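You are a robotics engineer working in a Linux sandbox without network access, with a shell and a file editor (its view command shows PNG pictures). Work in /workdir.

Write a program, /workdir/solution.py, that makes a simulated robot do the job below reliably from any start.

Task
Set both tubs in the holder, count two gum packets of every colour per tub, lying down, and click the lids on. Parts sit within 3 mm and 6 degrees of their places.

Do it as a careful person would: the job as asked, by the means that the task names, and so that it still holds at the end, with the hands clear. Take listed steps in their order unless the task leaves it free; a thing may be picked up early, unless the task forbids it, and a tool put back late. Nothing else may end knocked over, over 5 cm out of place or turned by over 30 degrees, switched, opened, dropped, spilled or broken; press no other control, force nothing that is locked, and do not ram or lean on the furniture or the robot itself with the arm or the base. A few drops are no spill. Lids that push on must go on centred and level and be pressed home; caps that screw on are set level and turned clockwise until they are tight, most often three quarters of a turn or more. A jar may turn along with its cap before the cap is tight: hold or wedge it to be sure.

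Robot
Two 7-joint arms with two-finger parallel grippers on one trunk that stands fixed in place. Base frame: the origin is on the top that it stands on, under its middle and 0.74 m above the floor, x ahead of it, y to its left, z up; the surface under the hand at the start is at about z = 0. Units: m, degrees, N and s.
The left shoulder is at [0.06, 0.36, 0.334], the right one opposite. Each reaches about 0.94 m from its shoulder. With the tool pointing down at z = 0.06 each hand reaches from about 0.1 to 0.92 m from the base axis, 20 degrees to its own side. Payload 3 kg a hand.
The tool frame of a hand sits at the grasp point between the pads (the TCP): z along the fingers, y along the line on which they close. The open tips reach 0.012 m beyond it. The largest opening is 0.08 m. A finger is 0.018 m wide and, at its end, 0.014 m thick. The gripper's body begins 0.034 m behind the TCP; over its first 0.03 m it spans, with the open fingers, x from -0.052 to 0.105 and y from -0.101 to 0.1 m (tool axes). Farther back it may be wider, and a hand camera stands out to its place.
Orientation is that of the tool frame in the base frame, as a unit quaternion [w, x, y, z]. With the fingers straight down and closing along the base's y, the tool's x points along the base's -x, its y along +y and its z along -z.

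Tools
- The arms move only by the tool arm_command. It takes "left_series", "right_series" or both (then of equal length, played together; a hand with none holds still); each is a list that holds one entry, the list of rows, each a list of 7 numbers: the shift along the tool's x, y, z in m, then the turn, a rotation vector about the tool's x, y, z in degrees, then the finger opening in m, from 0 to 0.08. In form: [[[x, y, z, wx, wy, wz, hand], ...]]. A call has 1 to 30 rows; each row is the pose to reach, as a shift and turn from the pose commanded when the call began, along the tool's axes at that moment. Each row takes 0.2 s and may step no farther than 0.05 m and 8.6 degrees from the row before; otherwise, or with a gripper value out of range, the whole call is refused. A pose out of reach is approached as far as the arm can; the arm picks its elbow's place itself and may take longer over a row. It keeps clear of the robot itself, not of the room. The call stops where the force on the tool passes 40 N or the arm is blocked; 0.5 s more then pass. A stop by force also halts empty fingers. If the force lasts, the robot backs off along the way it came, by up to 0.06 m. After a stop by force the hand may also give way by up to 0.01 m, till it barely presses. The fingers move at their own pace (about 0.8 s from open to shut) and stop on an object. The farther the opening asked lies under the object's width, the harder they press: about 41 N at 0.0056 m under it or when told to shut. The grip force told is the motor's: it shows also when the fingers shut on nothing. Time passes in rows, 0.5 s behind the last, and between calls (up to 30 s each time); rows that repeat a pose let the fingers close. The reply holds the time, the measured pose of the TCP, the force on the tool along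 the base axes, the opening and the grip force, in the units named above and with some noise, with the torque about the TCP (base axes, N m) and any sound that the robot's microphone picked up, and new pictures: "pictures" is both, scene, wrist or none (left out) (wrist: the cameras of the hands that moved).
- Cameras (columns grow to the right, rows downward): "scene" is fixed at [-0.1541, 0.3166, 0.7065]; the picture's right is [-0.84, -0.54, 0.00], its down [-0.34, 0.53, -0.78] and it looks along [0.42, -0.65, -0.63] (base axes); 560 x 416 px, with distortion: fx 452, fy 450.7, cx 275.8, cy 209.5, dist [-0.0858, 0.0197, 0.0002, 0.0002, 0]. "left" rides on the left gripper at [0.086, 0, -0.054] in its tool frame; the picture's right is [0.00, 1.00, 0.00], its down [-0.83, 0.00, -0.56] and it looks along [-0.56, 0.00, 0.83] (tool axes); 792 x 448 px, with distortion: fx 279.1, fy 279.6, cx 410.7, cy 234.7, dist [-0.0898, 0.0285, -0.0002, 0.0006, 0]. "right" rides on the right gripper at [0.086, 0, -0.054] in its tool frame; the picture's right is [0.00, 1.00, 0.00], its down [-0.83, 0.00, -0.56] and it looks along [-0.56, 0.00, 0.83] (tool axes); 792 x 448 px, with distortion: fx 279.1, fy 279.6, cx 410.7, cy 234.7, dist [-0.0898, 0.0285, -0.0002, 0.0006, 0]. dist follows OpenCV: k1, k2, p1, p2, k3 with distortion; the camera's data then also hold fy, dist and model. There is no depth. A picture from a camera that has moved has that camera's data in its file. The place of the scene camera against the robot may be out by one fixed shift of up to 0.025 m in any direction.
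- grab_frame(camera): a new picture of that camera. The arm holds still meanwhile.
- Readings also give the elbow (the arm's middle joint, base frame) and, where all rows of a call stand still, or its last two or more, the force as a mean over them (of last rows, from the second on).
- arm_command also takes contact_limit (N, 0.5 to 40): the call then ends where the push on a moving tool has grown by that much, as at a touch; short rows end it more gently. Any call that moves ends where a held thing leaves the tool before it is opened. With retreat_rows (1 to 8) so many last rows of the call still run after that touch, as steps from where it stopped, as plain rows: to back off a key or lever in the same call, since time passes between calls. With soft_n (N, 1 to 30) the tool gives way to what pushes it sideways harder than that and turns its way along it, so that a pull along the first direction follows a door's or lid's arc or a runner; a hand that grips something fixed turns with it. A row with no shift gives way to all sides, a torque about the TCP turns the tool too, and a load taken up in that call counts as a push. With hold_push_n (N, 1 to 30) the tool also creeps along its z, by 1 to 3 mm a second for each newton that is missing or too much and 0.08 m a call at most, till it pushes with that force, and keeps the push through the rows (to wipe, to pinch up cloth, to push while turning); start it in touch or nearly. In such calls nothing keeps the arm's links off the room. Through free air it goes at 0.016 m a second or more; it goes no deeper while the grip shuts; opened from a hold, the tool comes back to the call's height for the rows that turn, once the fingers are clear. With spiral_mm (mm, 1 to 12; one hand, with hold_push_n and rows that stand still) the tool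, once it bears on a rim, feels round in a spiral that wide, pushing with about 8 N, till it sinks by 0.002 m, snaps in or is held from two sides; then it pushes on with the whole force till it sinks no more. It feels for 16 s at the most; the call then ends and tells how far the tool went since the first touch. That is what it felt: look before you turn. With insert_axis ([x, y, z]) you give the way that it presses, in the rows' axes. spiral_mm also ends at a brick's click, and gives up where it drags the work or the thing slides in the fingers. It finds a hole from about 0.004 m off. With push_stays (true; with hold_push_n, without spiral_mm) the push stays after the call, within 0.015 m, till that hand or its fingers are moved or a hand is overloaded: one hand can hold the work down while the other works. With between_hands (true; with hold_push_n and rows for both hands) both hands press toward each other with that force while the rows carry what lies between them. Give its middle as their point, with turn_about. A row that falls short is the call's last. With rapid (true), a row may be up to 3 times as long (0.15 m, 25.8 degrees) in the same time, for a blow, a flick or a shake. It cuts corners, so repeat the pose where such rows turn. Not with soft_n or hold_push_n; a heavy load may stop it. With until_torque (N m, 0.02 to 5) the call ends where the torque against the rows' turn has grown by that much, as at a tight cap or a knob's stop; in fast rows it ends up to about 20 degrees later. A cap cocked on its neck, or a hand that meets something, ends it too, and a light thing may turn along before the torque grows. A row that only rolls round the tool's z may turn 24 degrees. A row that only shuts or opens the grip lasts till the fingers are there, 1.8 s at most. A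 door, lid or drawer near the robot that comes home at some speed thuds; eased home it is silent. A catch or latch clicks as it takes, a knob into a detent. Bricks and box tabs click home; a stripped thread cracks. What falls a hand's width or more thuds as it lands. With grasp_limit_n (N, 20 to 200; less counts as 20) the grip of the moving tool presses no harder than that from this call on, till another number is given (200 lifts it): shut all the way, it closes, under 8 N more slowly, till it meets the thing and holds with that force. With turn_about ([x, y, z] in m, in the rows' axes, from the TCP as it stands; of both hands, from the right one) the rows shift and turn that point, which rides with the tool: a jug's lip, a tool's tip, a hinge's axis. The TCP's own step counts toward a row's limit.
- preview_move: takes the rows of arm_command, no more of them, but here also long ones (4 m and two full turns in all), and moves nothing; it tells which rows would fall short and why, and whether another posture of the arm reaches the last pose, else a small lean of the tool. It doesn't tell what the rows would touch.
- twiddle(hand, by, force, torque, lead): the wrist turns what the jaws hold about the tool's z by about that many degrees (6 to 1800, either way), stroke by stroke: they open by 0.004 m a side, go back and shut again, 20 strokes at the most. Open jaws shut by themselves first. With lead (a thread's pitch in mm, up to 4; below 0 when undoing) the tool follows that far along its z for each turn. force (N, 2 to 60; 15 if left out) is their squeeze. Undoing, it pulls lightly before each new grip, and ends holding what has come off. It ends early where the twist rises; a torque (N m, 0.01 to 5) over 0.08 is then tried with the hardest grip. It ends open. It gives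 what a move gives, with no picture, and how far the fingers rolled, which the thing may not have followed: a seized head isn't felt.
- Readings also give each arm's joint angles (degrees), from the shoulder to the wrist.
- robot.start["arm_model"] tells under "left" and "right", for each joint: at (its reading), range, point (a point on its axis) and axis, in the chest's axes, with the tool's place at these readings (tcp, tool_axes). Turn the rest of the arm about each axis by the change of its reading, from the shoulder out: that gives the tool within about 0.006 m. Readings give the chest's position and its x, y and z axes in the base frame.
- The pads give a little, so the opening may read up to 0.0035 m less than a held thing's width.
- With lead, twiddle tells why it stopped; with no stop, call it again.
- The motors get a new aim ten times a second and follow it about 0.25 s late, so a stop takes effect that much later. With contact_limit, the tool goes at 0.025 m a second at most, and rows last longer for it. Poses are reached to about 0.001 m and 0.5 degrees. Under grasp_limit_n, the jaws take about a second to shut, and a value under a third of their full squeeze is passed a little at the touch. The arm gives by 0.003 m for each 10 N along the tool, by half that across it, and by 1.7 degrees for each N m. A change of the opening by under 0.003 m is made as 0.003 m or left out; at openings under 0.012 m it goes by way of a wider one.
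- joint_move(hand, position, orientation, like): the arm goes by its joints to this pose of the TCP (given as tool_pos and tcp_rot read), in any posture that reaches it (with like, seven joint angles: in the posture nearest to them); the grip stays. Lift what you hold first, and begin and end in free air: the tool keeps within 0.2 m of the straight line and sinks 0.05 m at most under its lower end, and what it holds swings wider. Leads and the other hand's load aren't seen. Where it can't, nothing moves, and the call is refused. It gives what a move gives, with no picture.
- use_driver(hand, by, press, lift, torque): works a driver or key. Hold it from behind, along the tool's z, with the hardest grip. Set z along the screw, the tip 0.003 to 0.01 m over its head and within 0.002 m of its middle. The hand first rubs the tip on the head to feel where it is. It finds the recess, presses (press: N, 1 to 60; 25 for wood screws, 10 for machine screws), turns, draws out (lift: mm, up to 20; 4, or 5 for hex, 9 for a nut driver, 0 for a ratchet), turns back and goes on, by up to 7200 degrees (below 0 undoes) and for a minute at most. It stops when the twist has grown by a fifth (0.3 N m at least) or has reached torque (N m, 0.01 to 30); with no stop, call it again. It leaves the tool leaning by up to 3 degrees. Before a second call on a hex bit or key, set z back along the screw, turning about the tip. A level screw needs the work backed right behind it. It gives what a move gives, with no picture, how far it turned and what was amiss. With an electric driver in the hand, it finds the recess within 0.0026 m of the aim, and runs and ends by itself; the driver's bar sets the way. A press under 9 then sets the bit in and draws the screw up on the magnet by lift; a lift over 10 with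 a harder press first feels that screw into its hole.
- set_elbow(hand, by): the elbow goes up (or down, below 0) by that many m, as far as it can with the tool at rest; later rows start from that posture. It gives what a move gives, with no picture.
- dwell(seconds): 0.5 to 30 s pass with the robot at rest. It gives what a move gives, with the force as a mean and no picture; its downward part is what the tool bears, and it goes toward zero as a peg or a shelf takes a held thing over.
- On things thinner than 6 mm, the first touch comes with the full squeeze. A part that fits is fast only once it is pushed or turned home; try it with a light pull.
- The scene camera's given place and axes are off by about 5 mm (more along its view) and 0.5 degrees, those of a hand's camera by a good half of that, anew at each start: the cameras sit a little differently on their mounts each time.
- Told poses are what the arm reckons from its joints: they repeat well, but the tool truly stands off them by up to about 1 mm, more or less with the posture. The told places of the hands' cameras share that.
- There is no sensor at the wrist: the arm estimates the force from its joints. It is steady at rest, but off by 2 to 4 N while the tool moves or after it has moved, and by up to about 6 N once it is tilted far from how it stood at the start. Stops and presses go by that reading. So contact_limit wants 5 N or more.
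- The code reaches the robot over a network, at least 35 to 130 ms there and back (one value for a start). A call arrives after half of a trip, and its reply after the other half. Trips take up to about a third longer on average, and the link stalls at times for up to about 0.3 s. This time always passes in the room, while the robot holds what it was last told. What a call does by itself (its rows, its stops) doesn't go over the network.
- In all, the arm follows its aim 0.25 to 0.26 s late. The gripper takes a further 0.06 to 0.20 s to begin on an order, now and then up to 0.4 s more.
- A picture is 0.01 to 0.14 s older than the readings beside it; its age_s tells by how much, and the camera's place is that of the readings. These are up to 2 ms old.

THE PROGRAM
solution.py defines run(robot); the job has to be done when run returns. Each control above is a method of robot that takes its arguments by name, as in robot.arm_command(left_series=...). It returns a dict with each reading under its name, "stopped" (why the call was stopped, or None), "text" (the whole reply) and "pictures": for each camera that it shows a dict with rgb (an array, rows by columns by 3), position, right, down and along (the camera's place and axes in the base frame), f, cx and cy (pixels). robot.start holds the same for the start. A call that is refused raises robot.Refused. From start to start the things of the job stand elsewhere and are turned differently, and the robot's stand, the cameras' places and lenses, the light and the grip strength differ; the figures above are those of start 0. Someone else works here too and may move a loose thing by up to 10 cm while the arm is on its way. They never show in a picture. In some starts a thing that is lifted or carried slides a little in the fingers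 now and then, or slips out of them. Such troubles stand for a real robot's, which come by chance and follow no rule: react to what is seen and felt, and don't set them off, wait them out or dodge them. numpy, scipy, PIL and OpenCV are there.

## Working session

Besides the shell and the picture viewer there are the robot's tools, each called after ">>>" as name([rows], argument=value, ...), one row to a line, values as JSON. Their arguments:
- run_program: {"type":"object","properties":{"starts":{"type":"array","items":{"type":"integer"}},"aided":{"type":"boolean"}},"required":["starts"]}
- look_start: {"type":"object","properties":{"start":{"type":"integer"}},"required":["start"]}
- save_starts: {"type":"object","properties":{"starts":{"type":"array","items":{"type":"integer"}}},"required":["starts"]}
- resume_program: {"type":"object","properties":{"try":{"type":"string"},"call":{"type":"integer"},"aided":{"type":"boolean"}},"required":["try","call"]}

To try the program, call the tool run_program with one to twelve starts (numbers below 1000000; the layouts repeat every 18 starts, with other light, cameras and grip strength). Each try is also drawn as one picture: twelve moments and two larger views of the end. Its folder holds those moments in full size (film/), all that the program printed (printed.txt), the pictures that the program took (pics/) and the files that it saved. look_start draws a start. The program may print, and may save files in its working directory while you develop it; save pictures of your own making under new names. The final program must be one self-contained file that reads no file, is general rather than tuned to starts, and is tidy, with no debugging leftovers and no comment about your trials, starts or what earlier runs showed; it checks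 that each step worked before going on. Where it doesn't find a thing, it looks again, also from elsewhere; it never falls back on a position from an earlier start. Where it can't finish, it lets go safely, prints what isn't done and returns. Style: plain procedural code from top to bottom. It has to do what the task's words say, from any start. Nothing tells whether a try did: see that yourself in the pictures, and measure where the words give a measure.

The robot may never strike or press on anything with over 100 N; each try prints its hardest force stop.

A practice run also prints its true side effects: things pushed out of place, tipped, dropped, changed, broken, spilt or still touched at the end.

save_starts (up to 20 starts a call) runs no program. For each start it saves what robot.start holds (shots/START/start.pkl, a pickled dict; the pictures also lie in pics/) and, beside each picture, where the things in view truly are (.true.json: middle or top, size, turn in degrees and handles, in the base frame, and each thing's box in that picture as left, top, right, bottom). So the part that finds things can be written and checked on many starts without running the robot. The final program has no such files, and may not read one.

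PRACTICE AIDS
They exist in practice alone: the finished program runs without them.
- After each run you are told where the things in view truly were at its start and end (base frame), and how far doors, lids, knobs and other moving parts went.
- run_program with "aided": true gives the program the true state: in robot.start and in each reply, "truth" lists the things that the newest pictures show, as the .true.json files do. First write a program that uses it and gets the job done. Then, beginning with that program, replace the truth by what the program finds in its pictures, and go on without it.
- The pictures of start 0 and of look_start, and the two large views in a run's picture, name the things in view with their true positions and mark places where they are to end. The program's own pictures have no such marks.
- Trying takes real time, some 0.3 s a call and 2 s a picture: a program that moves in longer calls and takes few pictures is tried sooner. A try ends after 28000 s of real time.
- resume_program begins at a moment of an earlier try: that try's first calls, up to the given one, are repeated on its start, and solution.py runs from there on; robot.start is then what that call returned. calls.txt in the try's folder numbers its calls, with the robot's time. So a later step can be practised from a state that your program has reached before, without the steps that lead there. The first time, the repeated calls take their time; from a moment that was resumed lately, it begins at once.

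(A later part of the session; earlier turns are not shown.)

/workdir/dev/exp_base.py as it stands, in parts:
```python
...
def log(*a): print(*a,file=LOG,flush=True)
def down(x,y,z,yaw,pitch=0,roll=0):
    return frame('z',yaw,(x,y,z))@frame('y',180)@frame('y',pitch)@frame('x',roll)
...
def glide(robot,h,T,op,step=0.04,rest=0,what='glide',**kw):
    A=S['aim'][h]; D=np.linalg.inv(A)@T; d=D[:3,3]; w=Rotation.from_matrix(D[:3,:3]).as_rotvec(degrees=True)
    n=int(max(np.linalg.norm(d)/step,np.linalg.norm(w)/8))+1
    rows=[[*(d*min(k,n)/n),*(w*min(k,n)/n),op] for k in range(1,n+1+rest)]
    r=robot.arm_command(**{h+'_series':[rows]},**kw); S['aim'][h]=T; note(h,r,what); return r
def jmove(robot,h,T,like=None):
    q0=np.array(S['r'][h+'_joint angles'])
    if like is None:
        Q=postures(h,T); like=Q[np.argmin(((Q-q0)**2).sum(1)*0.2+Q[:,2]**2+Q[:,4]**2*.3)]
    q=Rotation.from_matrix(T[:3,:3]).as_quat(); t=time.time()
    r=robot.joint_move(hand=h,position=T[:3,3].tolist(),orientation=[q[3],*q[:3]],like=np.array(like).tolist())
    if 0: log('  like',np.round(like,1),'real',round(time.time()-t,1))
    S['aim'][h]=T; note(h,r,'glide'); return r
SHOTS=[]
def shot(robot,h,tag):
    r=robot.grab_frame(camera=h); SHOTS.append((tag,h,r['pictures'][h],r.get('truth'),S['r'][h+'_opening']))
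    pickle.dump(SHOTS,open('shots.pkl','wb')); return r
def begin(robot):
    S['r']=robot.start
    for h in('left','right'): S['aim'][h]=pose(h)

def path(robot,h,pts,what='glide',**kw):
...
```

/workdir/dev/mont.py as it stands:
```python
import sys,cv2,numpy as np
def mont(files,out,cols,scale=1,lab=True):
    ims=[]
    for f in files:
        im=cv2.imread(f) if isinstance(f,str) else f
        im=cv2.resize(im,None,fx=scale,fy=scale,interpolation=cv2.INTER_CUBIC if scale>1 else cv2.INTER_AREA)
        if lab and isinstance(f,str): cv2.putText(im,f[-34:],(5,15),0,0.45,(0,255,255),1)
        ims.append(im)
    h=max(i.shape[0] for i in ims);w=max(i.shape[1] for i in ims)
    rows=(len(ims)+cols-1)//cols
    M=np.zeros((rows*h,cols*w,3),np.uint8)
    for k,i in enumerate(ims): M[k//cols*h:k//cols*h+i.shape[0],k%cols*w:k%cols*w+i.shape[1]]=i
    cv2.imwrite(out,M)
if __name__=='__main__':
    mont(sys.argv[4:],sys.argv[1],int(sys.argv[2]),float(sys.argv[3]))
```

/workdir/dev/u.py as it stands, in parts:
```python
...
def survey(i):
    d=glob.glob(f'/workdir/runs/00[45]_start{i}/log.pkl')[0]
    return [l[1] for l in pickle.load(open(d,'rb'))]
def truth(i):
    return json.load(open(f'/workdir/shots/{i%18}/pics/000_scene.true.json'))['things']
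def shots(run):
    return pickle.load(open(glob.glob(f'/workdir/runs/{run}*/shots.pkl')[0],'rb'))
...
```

View /workdir/start0/pics/000_scene.png

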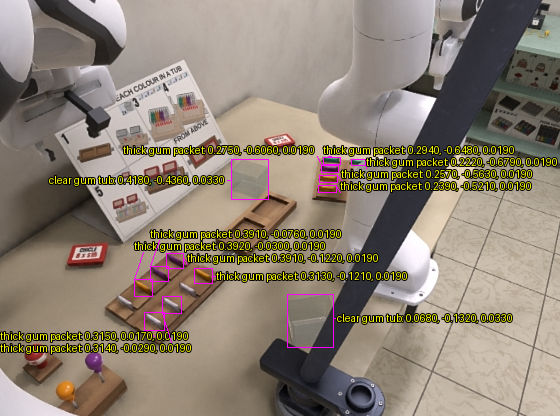

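```bash
cd /workdir; cat runs/007_start5/log.txt; python -c "
import sys; sys.path.insert(0,'dev')
from u import *
S=shots('006'); print([(k,s[0]) for k,s in enumerate(S)])
S=shots('007'); print([(k,s[0]) for k,s in enumerate(S)])
for t in truth(5): print(t)
"
```

```text
insert right 17.7 [0.2708, -0.0827, 0.0636] F [-0.4, -1.8, -0.7] op 0.0577 19.8 stopped in row 1 (right hand): the force on the tool changed by as muc {}
insert right 34.5 [0.2708, 0.0217, 0.0599] F [-1.4, -0.7, 0.6] op 0.0577 19.7 stopped in row 1 (right hand): the force on the tool changed by as muc {}
depth right 46.1 [0.2707, 0.022, 0.0402] F [-0.9, 0.6, 0.3] op 0.0 0.1 stopped in row 8 (right hand): the force on the tool changed by as muc {}
side right 49.5 [0.2701, 0.036, 0.0416] F [0.6, -2.1, -1.8] op 0.0 0.1 stopped in row 10 (right hand): the force on the tool changed by as mu {}
    [(1, 3, 42, 90, 1)]
side right 53.0 [0.2709, 0.008, 0.0432] F [0.7, 0.0, -1.8] op 0.0 0.0 stopped in row 11 (right hand): the force on the tool changed by as mu {}
    [(1, -1, 43, 90, 3)]
side right 57.5 [0.2707, 0.0429, 0.0574] F [0.8, -2.5, -1.4] op 0.0 0.0  {}
    [(1, 4, 44, 90, 5)]
side right 61.2 [0.27, -0.001, 0.0567] F [0.2, 1.1, -1.1] op 0.0 0.0  {}
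    [(1, -4, 46, 90, 9)]
close right 68.1 [0.3306, 0.2489, 0.0334] F [0.2, 1.1, -1.8] op 0.0074 19.2  {}
lower right 74.0 [0.2702, 0.0291, 0.0416] F [-1.8, 0.6, 0.1] op 0.0074 18.9  {}
open right 75.3 [0.2702, 0.029, 0.0416] F [-1.8, 0.5, -0.1] op 0.0114 0.1  {}
    [(1, 2, 42, 90, 1), (1, 8, 23, 0, 89)]
nudge right 78.9 [0.2699, 0.0241, 0.0409] F [0.3, 1.0, -3.6] op 0.0 0.0  {}
    [(1, 0, 41, 90, 0), (-1, 22, 16, 0, 0)]
close right 86.0 [0.3312, 0.203, 0.0339] F [0.0, -0.8, -0.2] op 0.0074 17.6  {}
lower right 91.5 [0.2703, 0.0137, 0.0415] F [-0.5, 0.1, -0.3] op 0.0074 19.1  {}
open right 92.8 [0.2704, 0.0144, 0.0419] F [-0.4, 1.7, 0.9] op 0.0109 0.0  {}
    [(1, -1, 42, 90, 2), (-1, 22, 18, 0, 2), (-1, -8, 23, 0, 90)]
nudge right 96.6 [0.2704, 0.0184, 0.0414] F [-0.2, 0.7, 0.4] op 0.0 7.6  {}
    [(1, 1, 41, 90, 0), (-1, 22, 16, 1, 0), (-1, -22, 16, 0, 180)]
close right 103.5 [0.3324, 0.1566, 0.0344] F [-0.9, -1.3, -0.7] op 0.0074 19.8  {}
lower right 109.0 [0.2699, 0.0298, 0.0455] F [-0.5, 0.7, -2.0] op 0.0074 19.7 stopped in row 1 (right hand): the force on the tool changed by as muc {}
open right 110.3 [0.27, 0.0291, 0.0458] F [-0.4, -0.1, -2.1] op 0.0113 0.1  {}
    [(1, 2, 41, 90, 0), (-1, 24, 16, 0, 0), (-1, -22, 17, 0, 180), (-2, 8, 23, 0, 90)]
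nudge right 111.7 [0.2715, 0.0166, 0.0451] F [-2.2, 2.4, 6.9] op 0.0114 0.3  {}
    [(1, 0, 41, 90, 0), (1, 22, 16, 0, 0), (-1, -24, 16, 0, 180), (-1, -4, 23, 0, 90)]
[(0, 'tub hover'), (1, 'tub hover low'), (2, 'tub closed'), (3, 'tub held'), (4, 'tub over pocket'), (5, 'tub in'), (6, 'tub set'), (7, 'tub hover'), (8, 'tub hover low'), (9, 'tub closed'), (10, 'tub held'), (11, 'tub over pocket'), (12, 'tub in'), (13, 'tub set'), (14, 'packet hover'), (15, 'packet closed'), (16, 'packet held'), (17, 'packet low'), (18, 'packet in'), (19, 'packet hover'), (20, 'packet closed'), (21, 'packet held'), (22, 'packet low'), (23, 'packet in'), (24, 'packet hover'), (25, 'packet closed'), (26, 'packet held'), (27, 'packet low'), (28, 'packet in'), (29, 'packet hover'), (30, 'packet closed'), (31, 'packet held'), (32, 'packet low'), (33, 'packet in'), (34, 'packet hover'), (35, 'packet closed'), (36, 'packet held'), (37, 'packet low'), (38, 'packet in'), (39, 'packet hover'), (40, 'packet closed'), (41, 'packet held'), (42, 'packet low'), (43, 'packet in'), (44, 'lid hover')]
[(0, 'packet in'), (1, 'packet in'), (2, 'packet in')]
{'name': 'clear gum tub', 'centre': [0.362, 0.022, 0.033], 'size': [0.078, 0.058, 0.066], 'yaw': -7.0, 'tilt': 0, 'foot_top_z': [0.0, 0.066], 'box': [228, 133, 258, 177]}
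{'name': 'thick gum packet', 'centre': [0.208, -0.215, 0.019], 'size': [0.046, 0.021, 0.008], 'yaw': -10.0, 'tilt': 90, 'foot_top_z': [0.008, 0.029], 'box': [363, 203, 368, 225]}
{'name': 'thick gum packet', 'centre': [0.2, -0.261, 0.019], 'size': [0.046, 0.021, 0.008], 'yaw': -10.0, 'tilt': 90, 'foot_top_z': [0.008, 0.029], 'box': [384, 204, 390, 226]}
{'name': 'thick gum packet', 'centre': [0.254, 0.156, 0.019], 'size': [0.046, 0.021, 0.008], 'yaw': 1.0, 'tilt': 90, 'foot_top_z': [0.008, 0.029], 'box': [184, 204, 190, 225]}
{'name': 'thick gum packet', 'centre': [0.331, 0.249, 0.019], 'size': [0.046, 0.021, 0.008], 'yaw': 1.0, 'tilt': 90, 'foot_top_z': [0.008, 0.029], 'box': [137, 174, 143, 196]}
{'name': 'thick gum packet', 'centre': [0.331, 0.203, 0.019], 'size': [0.046, 0.021, 0.008], 'yaw': 1.0, 'tilt': 90, 'foot_top_z': [0.008, 0.029], 'box': [159, 172, 164, 194]}
{'name': 'thick gum packet', 'centre': [0.332, 0.157, 0.019], 'size': [0.046, 0.021, 0.008], 'yaw': 1.0, 'tilt': 90, 'foot_top_z': [0.008, 0.029], 'box': [180, 167, 186, 190]}
{'name': 'thick gum packet', 'centre': [0.252, 0.294, 0.019], 'size': [0.046, 0.021, 0.008], 'yaw': 1.0, 'tilt': 90, 'foot_top_z': [0.008, 0.029], 'box': [119, 213, 125, 235]}
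{'name': 'thick gum packet', 'centre': [0.253, 0.248, 0.019], 'size': [0.046, 0.021, 0.008], 'yaw': 1.0, 'tilt': 90, 'foot_top_z': [0.008, 0.029], 'box': [140, 210, 146, 232]}
{'name': 'clear gum tub', 'centre': [0.473, -0.271, 0.033], 'size': [0.078, 0.058, 0.066], 'yaw': -84.0, 'tilt': 0, 'foot_top_z': [0.0, 0.066], 'box': [349, 70, 395, 113]}
{'name': 'thick gum packet', 'centre': [0.184, -0.351, 0.019], 'size': [0.046, 0.021, 0.008], 'yaw': -10.0, 'tilt': 90, 'foot_top_z': [0.008, 0.029], 'box': [428, 204, 433, 227]}
{'name': 'thick gum packet', 'centre': [0.261, -0.365, 0.019], 'size': [0.046, 0.021, 0.008], 'yaw': -10.0, 'tilt': 90, 'foot_top_z': [0.008, 0.029], 'box': [427, 169, 432, 192]}
{'name': 'thick gum packet', 'centre': [0.285, -0.229, 0.019], 'size': [0.046, 0.021, 0.008], 'yaw': -10.0, 'tilt': 90, 'foot_top_z': [0.008, 0.029], 'box': [363, 167, 368, 189]}
{'name': 'thick gum packet', 'centre': [0.277, -0.274, 0.019], 'size': [0.046, 0.021, 0.008], 'yaw': -10.0, 'tilt': 90, 'foot_top_z': [0.008, 0.029], 'box': [384, 168, 389, 189]}
{'name': 'thick gum packet', 'centre': [0.192, -0.306, 0.019], 'size': [0.046, 0.021, 0.008], 'yaw': -10.0, 'tilt': 90, 'foot_top_z': [0.008, 0.029], 'box': [406, 204, 411, 226]}
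{'name': 'thick gum packet', 'centre': [0.269, -0.319, 0.019], 'size': [0.046, 0.021, 0.008], 'yaw': -10.0, 'tilt': 90, 'foot_top_z': [0.008, 0.029], 'box': [405, 168, 410, 191]}
```

```bash
cd /workdir; python -c "
import sys; sys.path.insert(0,'dev')
from u import *
ims=[]
for i in (0,5,9,12):
    for k in (1,2):
        ims.append(survey(i)[k]['rgb'][:,:,::-1].copy())
mont(ims,'v/a.png',2)
"; ls runs/003_start5/pics | head -50; ls pics | head
```

```text
000_left.json
000_left.png
000_right.json
000_right.png
000_scene.json
000_scene.png
004_left.json
004_left.png
007_right.json
007_right.png
009_right.json
009_right.png
012_right.json
012_right.png
014_right.json
014_right.png
017_right.json
017_right.png
020_right.json
020_right.png
023_right.json
023_right.png
025_right.json
025_right.png
027_right.json
027_right.png
031_right.json
031_right.png
```

View /workdir/v/a.png

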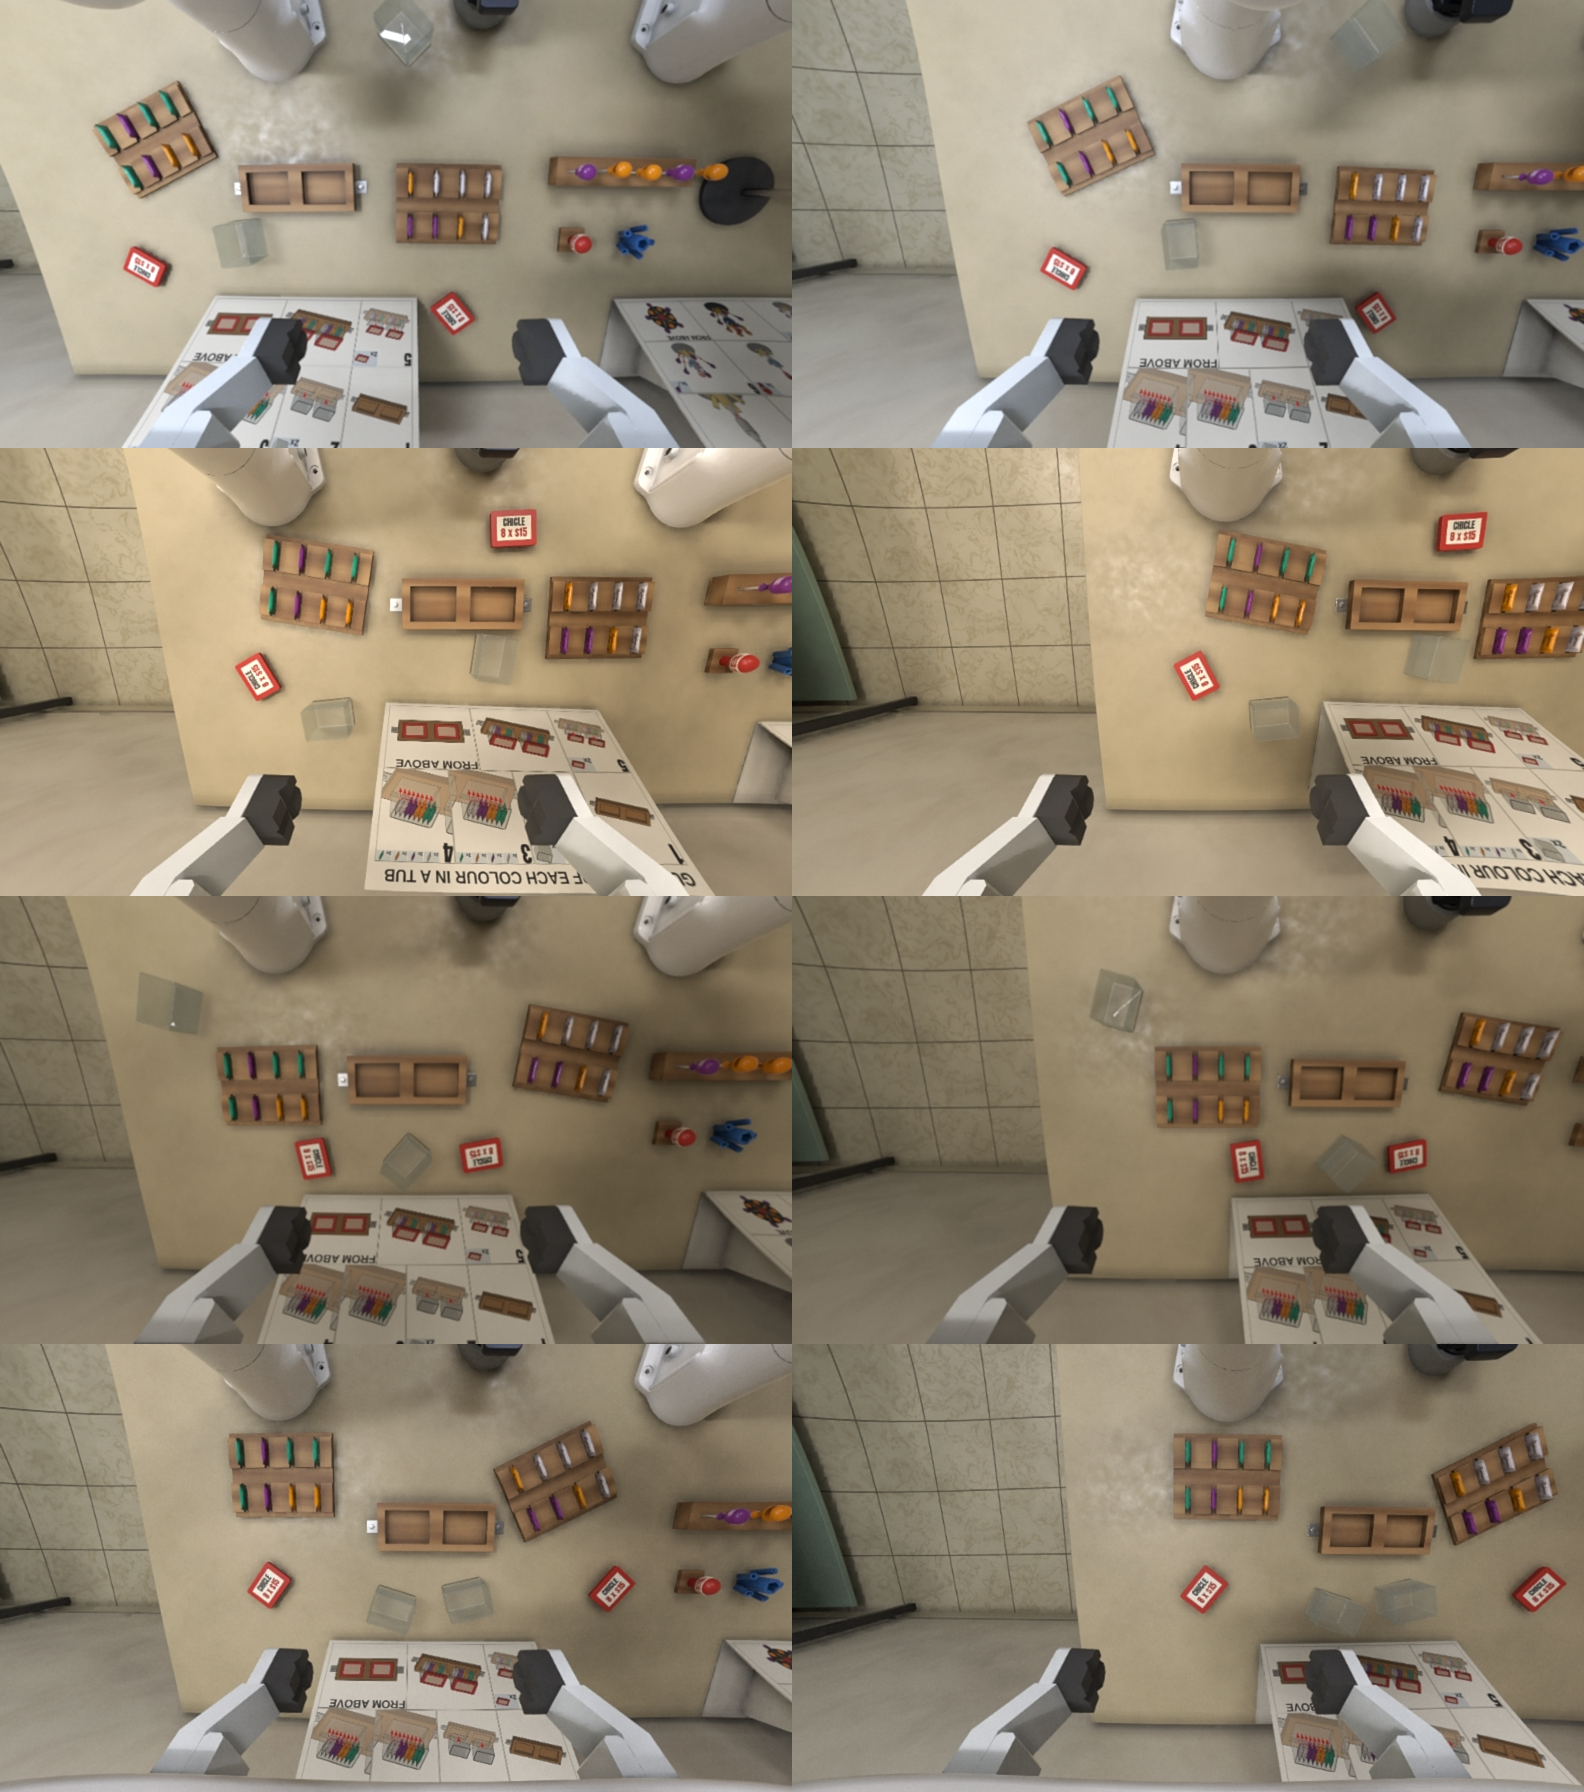

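```bash
cd /workdir; python -c "import mujoco" 2>&1 | tail -1; cat > dev/exp3.py <<'EOF'
import os
def inside(r,py): log('   ',sorted([(round(t['centre'][2]*1000),round((t['centre'][0]-.2705)*1000),round((t['centre'][1]-py)*1000),int(t['yaw']),t['tilt']) for t in r['truth'] if abs(t['centre'][1]-py)<0.045 and abs(t['centre'][0]-.27)<.04]))
def lowest(u,th,op=0.012,m=0.002):
    s=np.linspace(-0.012,0.034,24); h=op/2+0.014+(s+0.012)*10/46
    pts=np.concatenate([np.c_[h,s],np.c_[-h,s],np.c_[np.linspace(-.1,.1,200),np.full(200,.034)]])
    c,n=np.cos(np.radians(th)),np.sin(np.radians(th))
    y=u+pts[:,0]*c+pts[:,1]*n; z=-pts[:,0]*n+pts[:,1]*c
    hit=((y>0.036-m)&(y<0.039+m))|(y<-0.036+m)
    return 0.074+m-z[hit].min()
def run(robot):
    K=int(os.getcwd().split('start')[-1])//18
    begin(robot)
    for h in('left','right'):
        T=S['aim'][h].copy();T[2,3]=0.38;glide(robot,h,T,0.08)
    jmove(robot,'left',down(0.3,0.7,0.35,50))
    HX,HY=0.2705,-0.0305
    h='right'
    for (x,y,a),py in(((0.473,-0.271,-84+180),HY-0.052),((0.362,0.022,-7),HY+0.052)):
        jmove(robot,h,down(x,y,0.30,a))
        glide(robot,h,down(x,y,0.052,a),0.08,step=0.03)
        glide(robot,h,S['aim'][h],0.0,grasp_limit_n=20)
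        glide(robot,h,down(x,y,0.16,a),0.0)
        jmove(robot,h,down(HX,py,0.16,90))
        glide(robot,h,down(HX,py,0.08,90),0.0,rest=2)
        glide(robot,h,down(HX,py,0.052,90),0.0,contact_limit=8,what='insert')
        glide(robot,h,S['aim'][h],0.08)
        glide(robot,h,down(HX,py,0.2,90),0.08)
    py=HY+0.052
    jmove(robot,h,down(HX,py,0.14,0))
    glide(robot,h,down(HX,py,0.14,0),0.028)
    packs=[(0.331,0.249,1),(0.331,0.203,1),(0.332,0.157,1),(0.253,0.248,1),(0.253,0.202,1),(0.254,0.156,1),(0.330,0.295,1),(0.252,0.294,1)]
    for k,(x,y,a) in enumerate(packs):
        glide(robot,h,down(x,y,0.13,a),0.028)
        glide(robot,h,down(x,y,0.034,a),0.028,step=0.025)
        glide(robot,h,S['aim'][h],0.0)
        glide(robot,h,down(x,y,0.13,a),0.0)
        glide(robot,h,down(HX,py,0.13,0),0.0)
        if K<4:
            th=(30,22,38,12)[K]
            c=(0.021,0.0,-0.021)[k%3] if k<6 else (0.012,-0.012)[k-6]
            u=c+0.015*np.sin(np.radians(th))
            z=max(lowest(u,th),0.046+0.008*(k//3))
            P=lambda dz: down(HX,py+u,z+dz,0,roll=th)
            assert P(0)[1,2]<0
            log('lean',th,round(u,4),round(z,4))
            glide(robot,h,P(0.05),0.0)
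            glide(robot,h,P(0),0.0,step=0.015,rest=1,what='at')
            r=glide(robot,h,P(0),0.012,rest=2); 
            glide(robot,h,P(0.05),0.012)
        else:
            if K==4: seq=[('sweep',1,0),('nudge',1,1),('nudge',-1,1),('sweep',1,1),('nudge',1,2),('nudge',-1,2),('nudge',1,2),('nudge',-1,2)]
            else: seq=[('nudge',1,0),('nudge',-1,0),('spread',1,0),('nudge',-1,1),('nudge',1,1),('spread',1,1),('nudge',-1,2),('nudge',1,2)]
            how,s,layer=seq[k]
            z=0.0412+0.008*layer
            P=lambda dy,dz=0: down(HX,py+s*dy,z+dz,0)
            y0={'nudge':0.008 if layer==0 else 0.007,'sweep':0.010+0.003*layer,'spread':0.0095}[how]
            if K==5 and how=='nudge' and layer and s>0: y0=0.005
            if how=='spread':
                r=path(robot,h,[(P(0,0.02),0,0.025),(P(0,0.001),0,0.01),(P(-0.010,0.001),0,0.004),(P(0.010,0.001),0,0.004),(P(y0),0,0.01)],what='spread')
            else:
                r=path(robot,h,[(P(y0-0.001,0.02),0,0.025),(P(y0),0,0.006)],what='lower')
            r=glide(robot,h,S['aim'][h],0.0115,rest=2); inside(r,py)
            if how=='nudge':
                r=path(robot,h,[(P(y0,0.012),0.0115,0.02),(P(0.0,0.012),0.0115,0.02),(P(0.0,0.012),0,0.02),(P(-0.013,0.012),0,0.02),(P(-0.013,0.012),0,0.02),(P(-0.013,-0.001),0,0.01),(P(-0.013,-0.001),0,0.01),(P(0.003,-0.001),0,0.004)],what='nudge')
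            else:
                r=path(robot,h,[(P(0.003),0.0115,0.004),(P(0.003),0.016,0.004),(P(-0.004),0.016,0.004)],what='sweep')
            glide(robot,h,P(0,0.05),0.012)
        r=glide(robot,h,down(HX,py,0.13,0),0.028,pictures='wrist'); inside(r,py); SHOTS.append(('in',h,r['pictures'][h],r['truth'],0.028))
    x,y,a=0.140,0.0585,94
    glide(robot,h,down(HX,py,0.17,0),0.08)
    glide(robot,h,down(x+0.05,y,0.17,a),0.08)
    glide(robot,h,down(x,y,0.17,a),0.08)
    glide(robot,h,down(x,y,0.10,a),0.08,rest=2); shot(robot,h,'lid hover')
    glide(robot,h,down(x,y,0.03,a),0.08,rest=2); shot(robot,h,'lid low')
    glide(robot,h,down(x,y,0.016+0.002*(K%3),a),0.08,contact_limit=6,what='lid down')
    glide(robot,h,S['aim'][h],0.0,what='close',grasp_limit_n=40); shot(robot,h,'lid closed')
    glide(robot,h,down(x,y,0.13,a),0.0,rest=2); shot(robot,h,'lid held')
    glide(robot,h,down(HX,py,0.13,90),0.0)
    glide(robot,h,down(HX,py,0.105,90),0.0,rest=2); shot(robot,h,'lid over')
    glide(robot,h,down(HX,py,0.065,90),0.0,contact_limit=5,what='lid touch',step=0.002); shot(robot,h,'lid touch')
    for k in range(9):
        T=S['aim'][h].copy();T[2,3]-=0.0015
        r=glide(robot,h,T,0.0,rest=2,what='press')
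        if r[h+'_ft_force'][2]>28: break
    log(r['text'])
    shot(robot,h,'lid pressed')
    T=S['aim'][h].copy();T[2,3]+=0.025
    r=glide(robot,h,T,0.0,rest=2,what='pull',step=0.003); inside(r,py); shot(robot,h,'lid pulled')
    glide(robot,h,down(HX,py,0.065,90),0.0,contact_limit=5,what='lid touch',step=0.002)
    glide(robot,h,S['aim'][h],0.08)
    glide(robot,h,down(HX,py,0.17,90),0.08,rest=2); r=shot(robot,h,'lid on'); inside(r,py)
EOF
cat dev/kin.py dev/exp_base.py dev/exp3.py > solution.py; mkdir -p /tmp/t && cd /tmp/t && python -c "
import sys; sys.path.insert(0,'/workdir')
from solution import *
for th in (12,22,30,38):
    print(th,[round(lowest(c+0.015*np.sin(np.radians(th)),th),3) for c in (.021,.012,0,-.012,-.021)], down(0,0,0,0,roll=th)[:3,2])
"
```

```text
12 [np.float64(0.045), np.float64(0.086), np.float64(0.06), np.float64(0.052), np.float64(0.084)] [ 1.19788533e-16 -2.07911691e-01 -9.78147601e-01]
22 [np.float64(0.095), np.float64(0.09), np.float64(0.073), np.float64(0.058), np.float64(0.08)] [ 1.13547274e-16 -3.74606593e-01 -9.27183855e-01]
30 [np.float64(0.096), np.float64(0.092), np.float64(0.078), np.float64(0.066), np.float64(0.076)] [ 1.06057524e-16 -5.00000000e-01 -8.66025404e-01]
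38 [np.float64(0.098), np.float64(0.094), np.float64(0.083), np.float64(0.073), np.float64(0.074)] [ 9.65034847e-17 -6.15661475e-01 -7.88010754e-01]
```

```bash
cd /workdir; python - <<'EOF'
s=open('dev/exp3.py').read()
s=s.replace("hit=((y>0.036-m)&(y<0.039+m))|(y<-0.036+m)","hit=((y>0.036-m)&((y<0.039+m)|(pts[:,1]<0.0339)))|(y<-0.036+m)")
s=s.replace("            u=c+0.015*np.sin(np.radians(th))\n","            if c>0.005: th=-min(th,25)\n            u=c+0.015*np.sin(np.radians(th))\n")
s=s.replace("            assert P(0)[1,2]<0\n","")
open('dev/exp3.py','w').write(s)
EOF
cat dev/kin.py dev/exp_base.py dev/exp3.py > solution.py; mkdir -p /tmp/t && cd /tmp/t && python -c "
import sys; sys.path.insert(0,'/workdir')
from solution import *
for t in (12,22,30,38):
    print(t,[float(round(lowest(c+0.015*np.sin(np.radians(th)),th),3)) for c,th in ((.021,-min(t,25)),(.012,-min(t,25)),(0,t),(-.012,t),(-.021,t))])
"
```

```text
12 [0.084, 0.064, 0.06, 0.052, 0.084]
22 [0.082, 0.082, 0.073, 0.058, 0.08]
30 [0.087, 0.087, 0.078, 0.066, 0.076]
38 [0.087, 0.087, 0.083, 0.073, 0.074]
```

>>> run_program(starts=[5,23,41,59,77,95], aided=true)

```text
start 5: the program crashed; ended at 162 s after 119 calls; force stops 0; side effects: none; picture: runs/008_start5/film.png
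truly, at the start (base frame, m): clear gum tub middle [0.362, 0.022, 0.033], turned -7.0 degrees; thick gum packet middle [0.208, -0.215, 0.019], turned -10.0 degrees; thick gum packet middle [0.2, -0.261, 0.019], turned -10.0 degrees; thick gum packet middle [0.254, 0.156, 0.019], turned 1.0 degrees; thick gum packet middle [0.331, 0.249, 0.019], turned 1.0 degrees; thick gum packet middle [0.331, 0.203, 0.019], turned 1.0 degrees; thick gum packet middle [0.332, 0.157, 0.019], turned 1.0 degrees; thick gum packet middle [0.252, 0.294, 0.019], turned 1.0 degrees; thick gum packet middle [0.253, 0.248, 0.019], turned 1.0 degrees; clear gum tub middle [0.473, -0.271, 0.033], turned -84.0 degrees; thick gum packet middle [0.184, -0.351, 0.019], turned -10.0 degrees; thick gum packet middle [0.261, -0.365, 0.019], turned -10.0 degrees; thick gum packet middle [0.285, -0.229, 0.019], turned -10.0 degrees; thick gum packet middle [0.277, -0.274, 0.019], turned -10.0 degrees; thick gum packet middle [0.192, -0.306, 0.019], turned -10.0 degrees; thick gum packet middle [0.269, -0.319, 0.019], turned -10.0 degrees
truly, at the end (base frame, m): clear gum tub middle [0.269, 0.023, 0.041], turned 90.0 degrees; thick gum packet middle [0.272, 0.028, 0.025], turned -2.0 degrees; thick gum packet middle [0.268, 0.048, 0.016], turned 0.0 degrees; thick gum packet middle [0.27, 0.001, 0.016], turned -10.0 degrees; thick gum packet middle [0.268, 0.0, 0.031], turned 2.0 degrees; thick gum packet middle [0.252, 0.293, 0.019], turned 1.0 degrees; thick gum packet middle [0.267, 0.052, 0.031], turned 8.0 degrees; clear gum tub middle [0.27, -0.083, 0.041], turned -90.0 degrees; thick gum packet middle [0.27, 0.019, 0.021], turned -9.0 degrees; thick gum packet middle [0.269, 0.037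, 0.03], turned 8.0 degrees; red tub lid middle [0.143, 0.054, 0.008], turned 94.0 degrees; wooden gum rack middle [0.292, 0.225, 0.007], turned -89.0 degrees; lollipop middle [0.241, 0.564, 0.053], turned 21.0 degrees; lollipop middle [0.239, 0.512, 0.053], turned 58.0 degrees; wooden gum rack middle [0.235, -0.29, 0.007], turned -100.0 degrees; narrow crown middle [0.37, 0.613, 0.021], turned -90.0 degrees
Traceback (most recent call last):
  File "solution.py", line 194, in run
    glide(robot,h,down(HX,py,0.065,90),0.0,contact_limit=5,what='lid touch',step=0.002); shot(robot,h,'lid touch')
    ~~~~~^^^^^^^^^^^^^^^^^^^^^^^^^^^^^^^^^^^^^^^^^^^^^^^^^^^^^^^^^^^^^^^^^^^^^^^^^^^^^^
  File "solution.py", line 89, in glide
    r=robot.arm_command(**{h+'_series':[rows]},**kw); S['aim'][h]=T; note(h,r,what); return r
Refused: the rows must be a list of 1 to 30 entries

start 23: the program ran to its end; ended at 190 s after 136 calls; force stops 0; side effects: none; picture: runs/008_start23/film.png
truly, at the start (base frame, m): clear gum tub middle [0.362, 0.022, 0.033], turned -7.0 degrees; thick gum packet middle [0.208, -0.215, 0.019], turned -10.0 degrees; thick gum packet middle [0.2, -0.261, 0.019], turned -10.0 degrees; thick gum packet middle [0.254, 0.156, 0.019], turned 1.0 degrees; thick gum packet middle [0.331, 0.249, 0.019], turned 1.0 degrees; thick gum packet middle [0.331, 0.203, 0.019], turned 1.0 degrees; thick gum packet middle [0.332, 0.157, 0.019], turned 1.0 degrees; thick gum packet middle [0.252, 0.294, 0.019], turned 1.0 degrees; thick gum packet middle [0.253, 0.248, 0.019], turned 1.0 degrees; clear gum tub middle [0.473, -0.271, 0.033], turned -84.0 degrees; thick gum packet middle [0.184, -0.351, 0.019], turned -10.0 degrees; thick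 gum packet middle [0.261, -0.365, 0.019], turned -10.0 degrees; thick gum packet middle [0.285, -0.229, 0.019], turned -10.0 degrees; thick gum packet middle [0.277, -0.274, 0.019], turned -10.0 degrees; thick gum packet middle [0.192, -0.306, 0.019], turned -10.0 degrees; thick gum packet middle [0.269, -0.319, 0.019], turned -10.0 degrees
truly, at the end (base frame, m): clear gum tub middle [0.27, 0.021, 0.041], turned 90.0 degrees; thick gum packet middle [0.273, 0.007, 0.024], turned 1.0 degrees; thick gum packet middle [0.272, 0.053, 0.023], turned 0.0 degrees; thick gum packet middle [0.271, -0.011, 0.023], turned 0.0 degrees; thick gum packet middle [0.252, 0.293, 0.019], turned 1.0 degrees; thick gum packet middle [0.27, 0.039, 0.024], turned 1.0 degrees; clear gum tub middle [0.271, -0.082, 0.041], turned -90.0 degrees; thick gum packet middle [0.285, -0.229, 0.019], turned -10.0 degrees; thick gum packet middle [0.277, -0.274, 0.019], turned -10.0 degrees; thick gum packet middle [0.271, 0.043, 0.038], turned -4.0 degrees; red tub lid middle [0.27, 0.017, 0.079], turned 90.0 degrees; wooden gum rack middle [0.292, 0.225, 0.007], turned -89.0 degrees; gum tub leaflet middle [0.556, 0.036, 0.133], turned -92.0 degrees; narrow crown middle [0.37, 0.613, 0.021], turned -90.0 degrees; wooden gum rack middle [0.235, -0.29, 0.007], turned -100.0 degrees; wooden lollipop rack middle [0.24, 0.565, 0.016], turned -90.0 degrees

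start 41: the program ran to its end; ended at 198 s after 136 calls; force stops 0; side effects: none; picture: runs/008_start41/film.png
truly, at the start (base frame, m): clear gum tub middle [0.362, 0.022, 0.033], turned -7.0 degrees; thick gum packet middle [0.208, -0.215, 0.019], turned -10.0 degrees; thick gum packet middle [0.2, -0.261, 0.019], turned -10.0 degrees; thick gum packet middle [0.254, 0.156, 0.019], turned 1.0 degrees; thick gum packet middle [0.331, 0.249, 0.019], turned 1.0 degrees; thick gum packet middle [0.331, 0.203, 0.019], turned 1.0 degrees; thick gum packet middle [0.332, 0.157, 0.019], turned 1.0 degrees; thick gum packet middle [0.252, 0.294, 0.019], turned 1.0 degrees; thick gum packet middle [0.253, 0.248, 0.019], turned 1.0 degrees; clear gum tub middle [0.473, -0.271, 0.033], turned -84.0 degrees; thick gum packet middle [0.184, -0.351, 0.019], turned -10.0 degrees; thick gum packet middle [0.261, -0.365, 0.019], turned -10.0 degrees; thick gum packet middle [0.285, -0.229, 0.019], turned -10.0 degrees; thick gum packet middle [0.277, -0.274, 0.019], turned -10.0 degrees; thick gum packet middle [0.192, -0.306, 0.019], turned -10.0 degrees; thick gum packet middle [0.269, -0.319, 0.019], turned -10.0 degrees
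truly, at the end (base frame, m): clear gum tub middle [0.27, 0.021, 0.041], turned 90.0 degrees; thick gum packet middle [0.208, -0.215, 0.019], turned -10.0 degrees; thick gum packet middle [0.2, -0.261, 0.019], turned -10.0 degrees; thick gum packet middle [0.268, -0.008, 0.029], turned 0.0 degrees; thick gum packet middle [0.252, 0.293, 0.019], turned 1.0 degrees; clear gum tub middle [0.271, -0.083, 0.041], turned -90.0 degrees; thick gum packet middle [0.261, -0.365, 0.019], turned -10.0 degrees; thick gum packet middle [0.285, -0.229, 0.019], turned -10.0 degrees; thick gum packet middle [0.277, -0.274, 0.019], turned -10.0 degrees; thick gum packet middle [0.192, -0.306, 0.019], turned -10.0 degrees; thick gum packet middle [0.269, -0.319, 0.019], turned -10.0 degrees; red tub lid middle [0.269, 0.017, 0.079], turned 90.0 degrees; red tub lid middle [0.399, -0.411, 0.008], turned -153.0 degrees; wooden gum rack middle [0.292, 0.224, 0.007], turned -89.0 degrees; lollipop middle [0.241, 0.618, 0.053], turned 21.0 degrees; gum tub leaflet middle [0.556, 0.036, 0.133], turned -92.0 degrees

start 59: the program ran to its end; ended at 189 s after 136 calls; force stops 0; side effects: none; picture: runs/008_start59/film.png
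truly, at the start (base frame, m): clear gum tub middle [0.362, 0.022, 0.033], turned -7.0 degrees; thick gum packet middle [0.208, -0.215, 0.019], turned -10.0 degrees; thick gum packet middle [0.2, -0.261, 0.019], turned -10.0 degrees; thick gum packet middle [0.254, 0.156, 0.019], turned 1.0 degrees; thick gum packet middle [0.331, 0.249, 0.019], turned 1.0 degrees; thick gum packet middle [0.331, 0.203, 0.019], turned 1.0 degrees; thick gum packet middle [0.332, 0.157, 0.019], turned 1.0 degrees; thick gum packet middle [0.252, 0.294, 0.019], turned 1.0 degrees; thick gum packet middle [0.253, 0.248, 0.019], turned 1.0 degrees; clear gum tub middle [0.473, -0.271, 0.033], turned -84.0 degrees; thick gum packet middle [0.184, -0.351, 0.019], turned -10.0 degrees; thick gum packet middle [0.261, -0.365, 0.019], turned -10.0 degrees; thick gum packet middle [0.285, -0.229, 0.019], turned -10.0 degrees; thick gum packet middle [0.277, -0.274, 0.019], turned -10.0 degrees; thick gum packet middle [0.192, -0.306, 0.019], turned -10.0 degrees; thick gum packet middle [0.269, -0.319, 0.019], turned -10.0 degrees
truly, at the end (base frame, m): clear gum tub middle [0.27, 0.021, 0.041], turned 90.0 degrees; thick gum packet middle [0.208, -0.215, 0.019], turned -10.0 degrees; thick gum packet middle [0.2, -0.261, 0.019], turned -10.0 degrees; thick gum packet middle [0.252, 0.294, 0.019], turned 1.0 degrees; clear gum tub middle [0.27, -0.082, 0.041], turned -90.0 degrees; thick gum packet middle [0.184, -0.351, 0.019], turned -10.0 degrees; thick gum packet middle [0.192, -0.306, 0.019], turned -10.0 degrees; red tub lid middle [0.27, 0.017, 0.079], turned 90.0 degrees; red tub lid middle [0.399, -0.411, 0.008], turned -153.0 degrees; wooden gum rack middle [0.292, 0.225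, 0.007], turned -89.0 degrees; gum tub leaflet middle [0.556, 0.036, 0.133], turned -92.0 degrees; narrow crown middle [0.37, 0.613, 0.021], turned -90.0 degrees; wooden gum rack middle [0.235, -0.29, 0.007], turned -100.0 degrees; black tree stand middle [0.275, 0.81, 0.077], turned -90.0 degrees; wooden lollipop rack middle [0.24, 0.565, 0.016], turned -90.0 degrees; lollipop middle [0.241, 0.456, 0.053], turned 58.0 degrees

start 77: the program ran to its end; ended at 207 s after 136 calls; force stops 0; side effects: none; picture: runs/008_start77/film.png
truly, at the start (base frame, m): clear gum tub middle [0.362, 0.022, 0.033], turned -7.0 degrees; thick gum packet middle [0.208, -0.215, 0.019], turned -10.0 degrees; thick gum packet middle [0.2, -0.261, 0.019], turned -10.0 degrees; thick gum packet middle [0.254, 0.156, 0.019], turned 1.0 degrees; thick gum packet middle [0.331, 0.249, 0.019], turned 1.0 degrees; thick gum packet middle [0.331, 0.203, 0.019], turned 1.0 degrees; thick gum packet middle [0.332, 0.157, 0.019], turned 1.0 degrees; thick gum packet middle [0.252, 0.294, 0.019], turned 1.0 degrees; thick gum packet middle [0.253, 0.248, 0.019], turned 1.0 degrees; clear gum tub middle [0.473, -0.271, 0.033], turned -84.0 degrees; thick gum packet middle [0.184, -0.351, 0.019], turned -10.0 degrees; thick gum packet middle [0.261, -0.365, 0.019], turned -10.0 degrees; thick gum packet middle [0.285, -0.229, 0.019], turned -10.0 degrees; thick gum packet middle [0.277, -0.274, 0.019], turned -10.0 degrees; thick gum packet middle [0.192, -0.306, 0.019], turned -10.0 degrees; thick gum packet middle [0.269, -0.319, 0.019], turned -10.0 degrees
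truly, at the end (base frame, m): clear gum tub middle [0.27, 0.021, 0.041], turned 90.0 degrees; thick gum packet middle [0.208, -0.215, 0.019], turned -10.0 degrees; thick gum packet middle [0.2, -0.261, 0.019], turned -10.0 degrees; thick gum packet middle [0.271, -0.004, 0.016], turned 0.0 degrees; thick gum packet middle [0.252, 0.294, 0.019], turned 1.0 degrees; clear gum tub middle [0.27, -0.082, 0.041], turned -90.0 degrees; thick gum packet middle [0.184, -0.351, 0.019], turned -10.0 degrees; thick gum packet middle [0.261, -0.365, 0.019], turned -10.0 degrees; thick gum packet middle [0.277, -0.274, 0.019], turned -10.0 degrees; thick gum packet middle [0.192, -0.306, 0.019], turned -10.0 degrees; thick gum packet middle [0.269, -0.319, 0.019], turned -10.0 degrees; red tub lid middle [0.27, 0.016, 0.079], turned 90.0 degrees; wooden gum rack middle [0.292, 0.225, 0.007], turned -89.0 degrees; gum tub leaflet middle [0.556, 0.036, 0.133], turned -92.0 degrees; lollipop middle [0.239, 0.512, 0.053], turned 58.0 degrees; narrow crown middle [0.37, 0.613, 0.021], turned -90.0 degrees

start 95: the program ran to its end; ended at 219 s after 136 calls; force stops 1, the hardest at 40 N; side effects: none; picture: runs/008_start95/film.png
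truly, at the start (base frame, m): clear gum tub middle [0.362, 0.022, 0.033], turned -7.0 degrees; thick gum packet middle [0.208, -0.215, 0.019], turned -10.0 degrees; thick gum packet middle [0.2, -0.261, 0.019], turned -10.0 degrees; thick gum packet middle [0.254, 0.156, 0.019], turned 1.0 degrees; thick gum packet middle [0.331, 0.249, 0.019], turned 1.0 degrees; thick gum packet middle [0.331, 0.203, 0.019], turned 1.0 degrees; thick gum packet middle [0.332, 0.157, 0.019], turned 1.0 degrees; thick gum packet middle [0.252, 0.294, 0.019], turned 1.0 degrees; thick gum packet middle [0.253, 0.248, 0.019], turned 1.0 degrees; clear gum tub middle [0.473, -0.271, 0.033], turned -84.0 degrees; thick gum packet middle [0.184, -0.351, 0.019], turned -10.0 degrees; thick gum packet middle [0.261, -0.365, 0.019], turned -10.0 degrees; thick gum packet middle [0.285, -0.229, 0.019], turned -10.0 degrees; thick gum packet middle [0.277, -0.274, 0.019], turned -10.0 degrees; thick gum packet middle [0.192, -0.306, 0.019], turned -10.0 degrees; thick gum packet middle [0.269, -0.319, 0.019], turned -10.0 degrees
truly, at the end (base frame, m): clear gum tub middle [0.398, 0.0, 0.033], turned -13.0 degrees; thick gum packet middle [0.208, -0.215, 0.019], turned -10.0 degrees; thick gum packet middle [0.2, -0.261, 0.019], turned -10.0 degrees; thick gum packet middle [0.252, 0.294, 0.019], turned 1.0 degrees; clear gum tub middle [0.271, -0.082, 0.041], turned -90.0 degrees; thick gum packet middle [0.184, -0.351, 0.019], turned -10.0 degrees; thick gum packet middle [0.261, -0.365, 0.019], turned -10.0 degrees; thick gum packet middle [0.277, -0.274, 0.019], turned -10.0 degrees; thick gum packet middle [0.192, -0.306, 0.019], turned -10.0 degrees; thick gum packet middle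 [0.269, -0.319, 0.019], turned -10.0 degrees; thick gum packet middle [0.271, 0.052, 0.028], turned 2.0 degrees; red tub lid middle [0.272, 0.009, 0.035], turned 90.0 degrees; red tub lid middle [0.399, -0.411, 0.008], turned -153.0 degrees; wooden gum rack middle [0.292, 0.225, 0.007], turned -89.0 degrees; gum tub leaflet middle [0.556, 0.036, 0.133], turned -92.0 degrees; lollipop middle [0.241, 0.564, 0.053], turned 21.0 degrees
```

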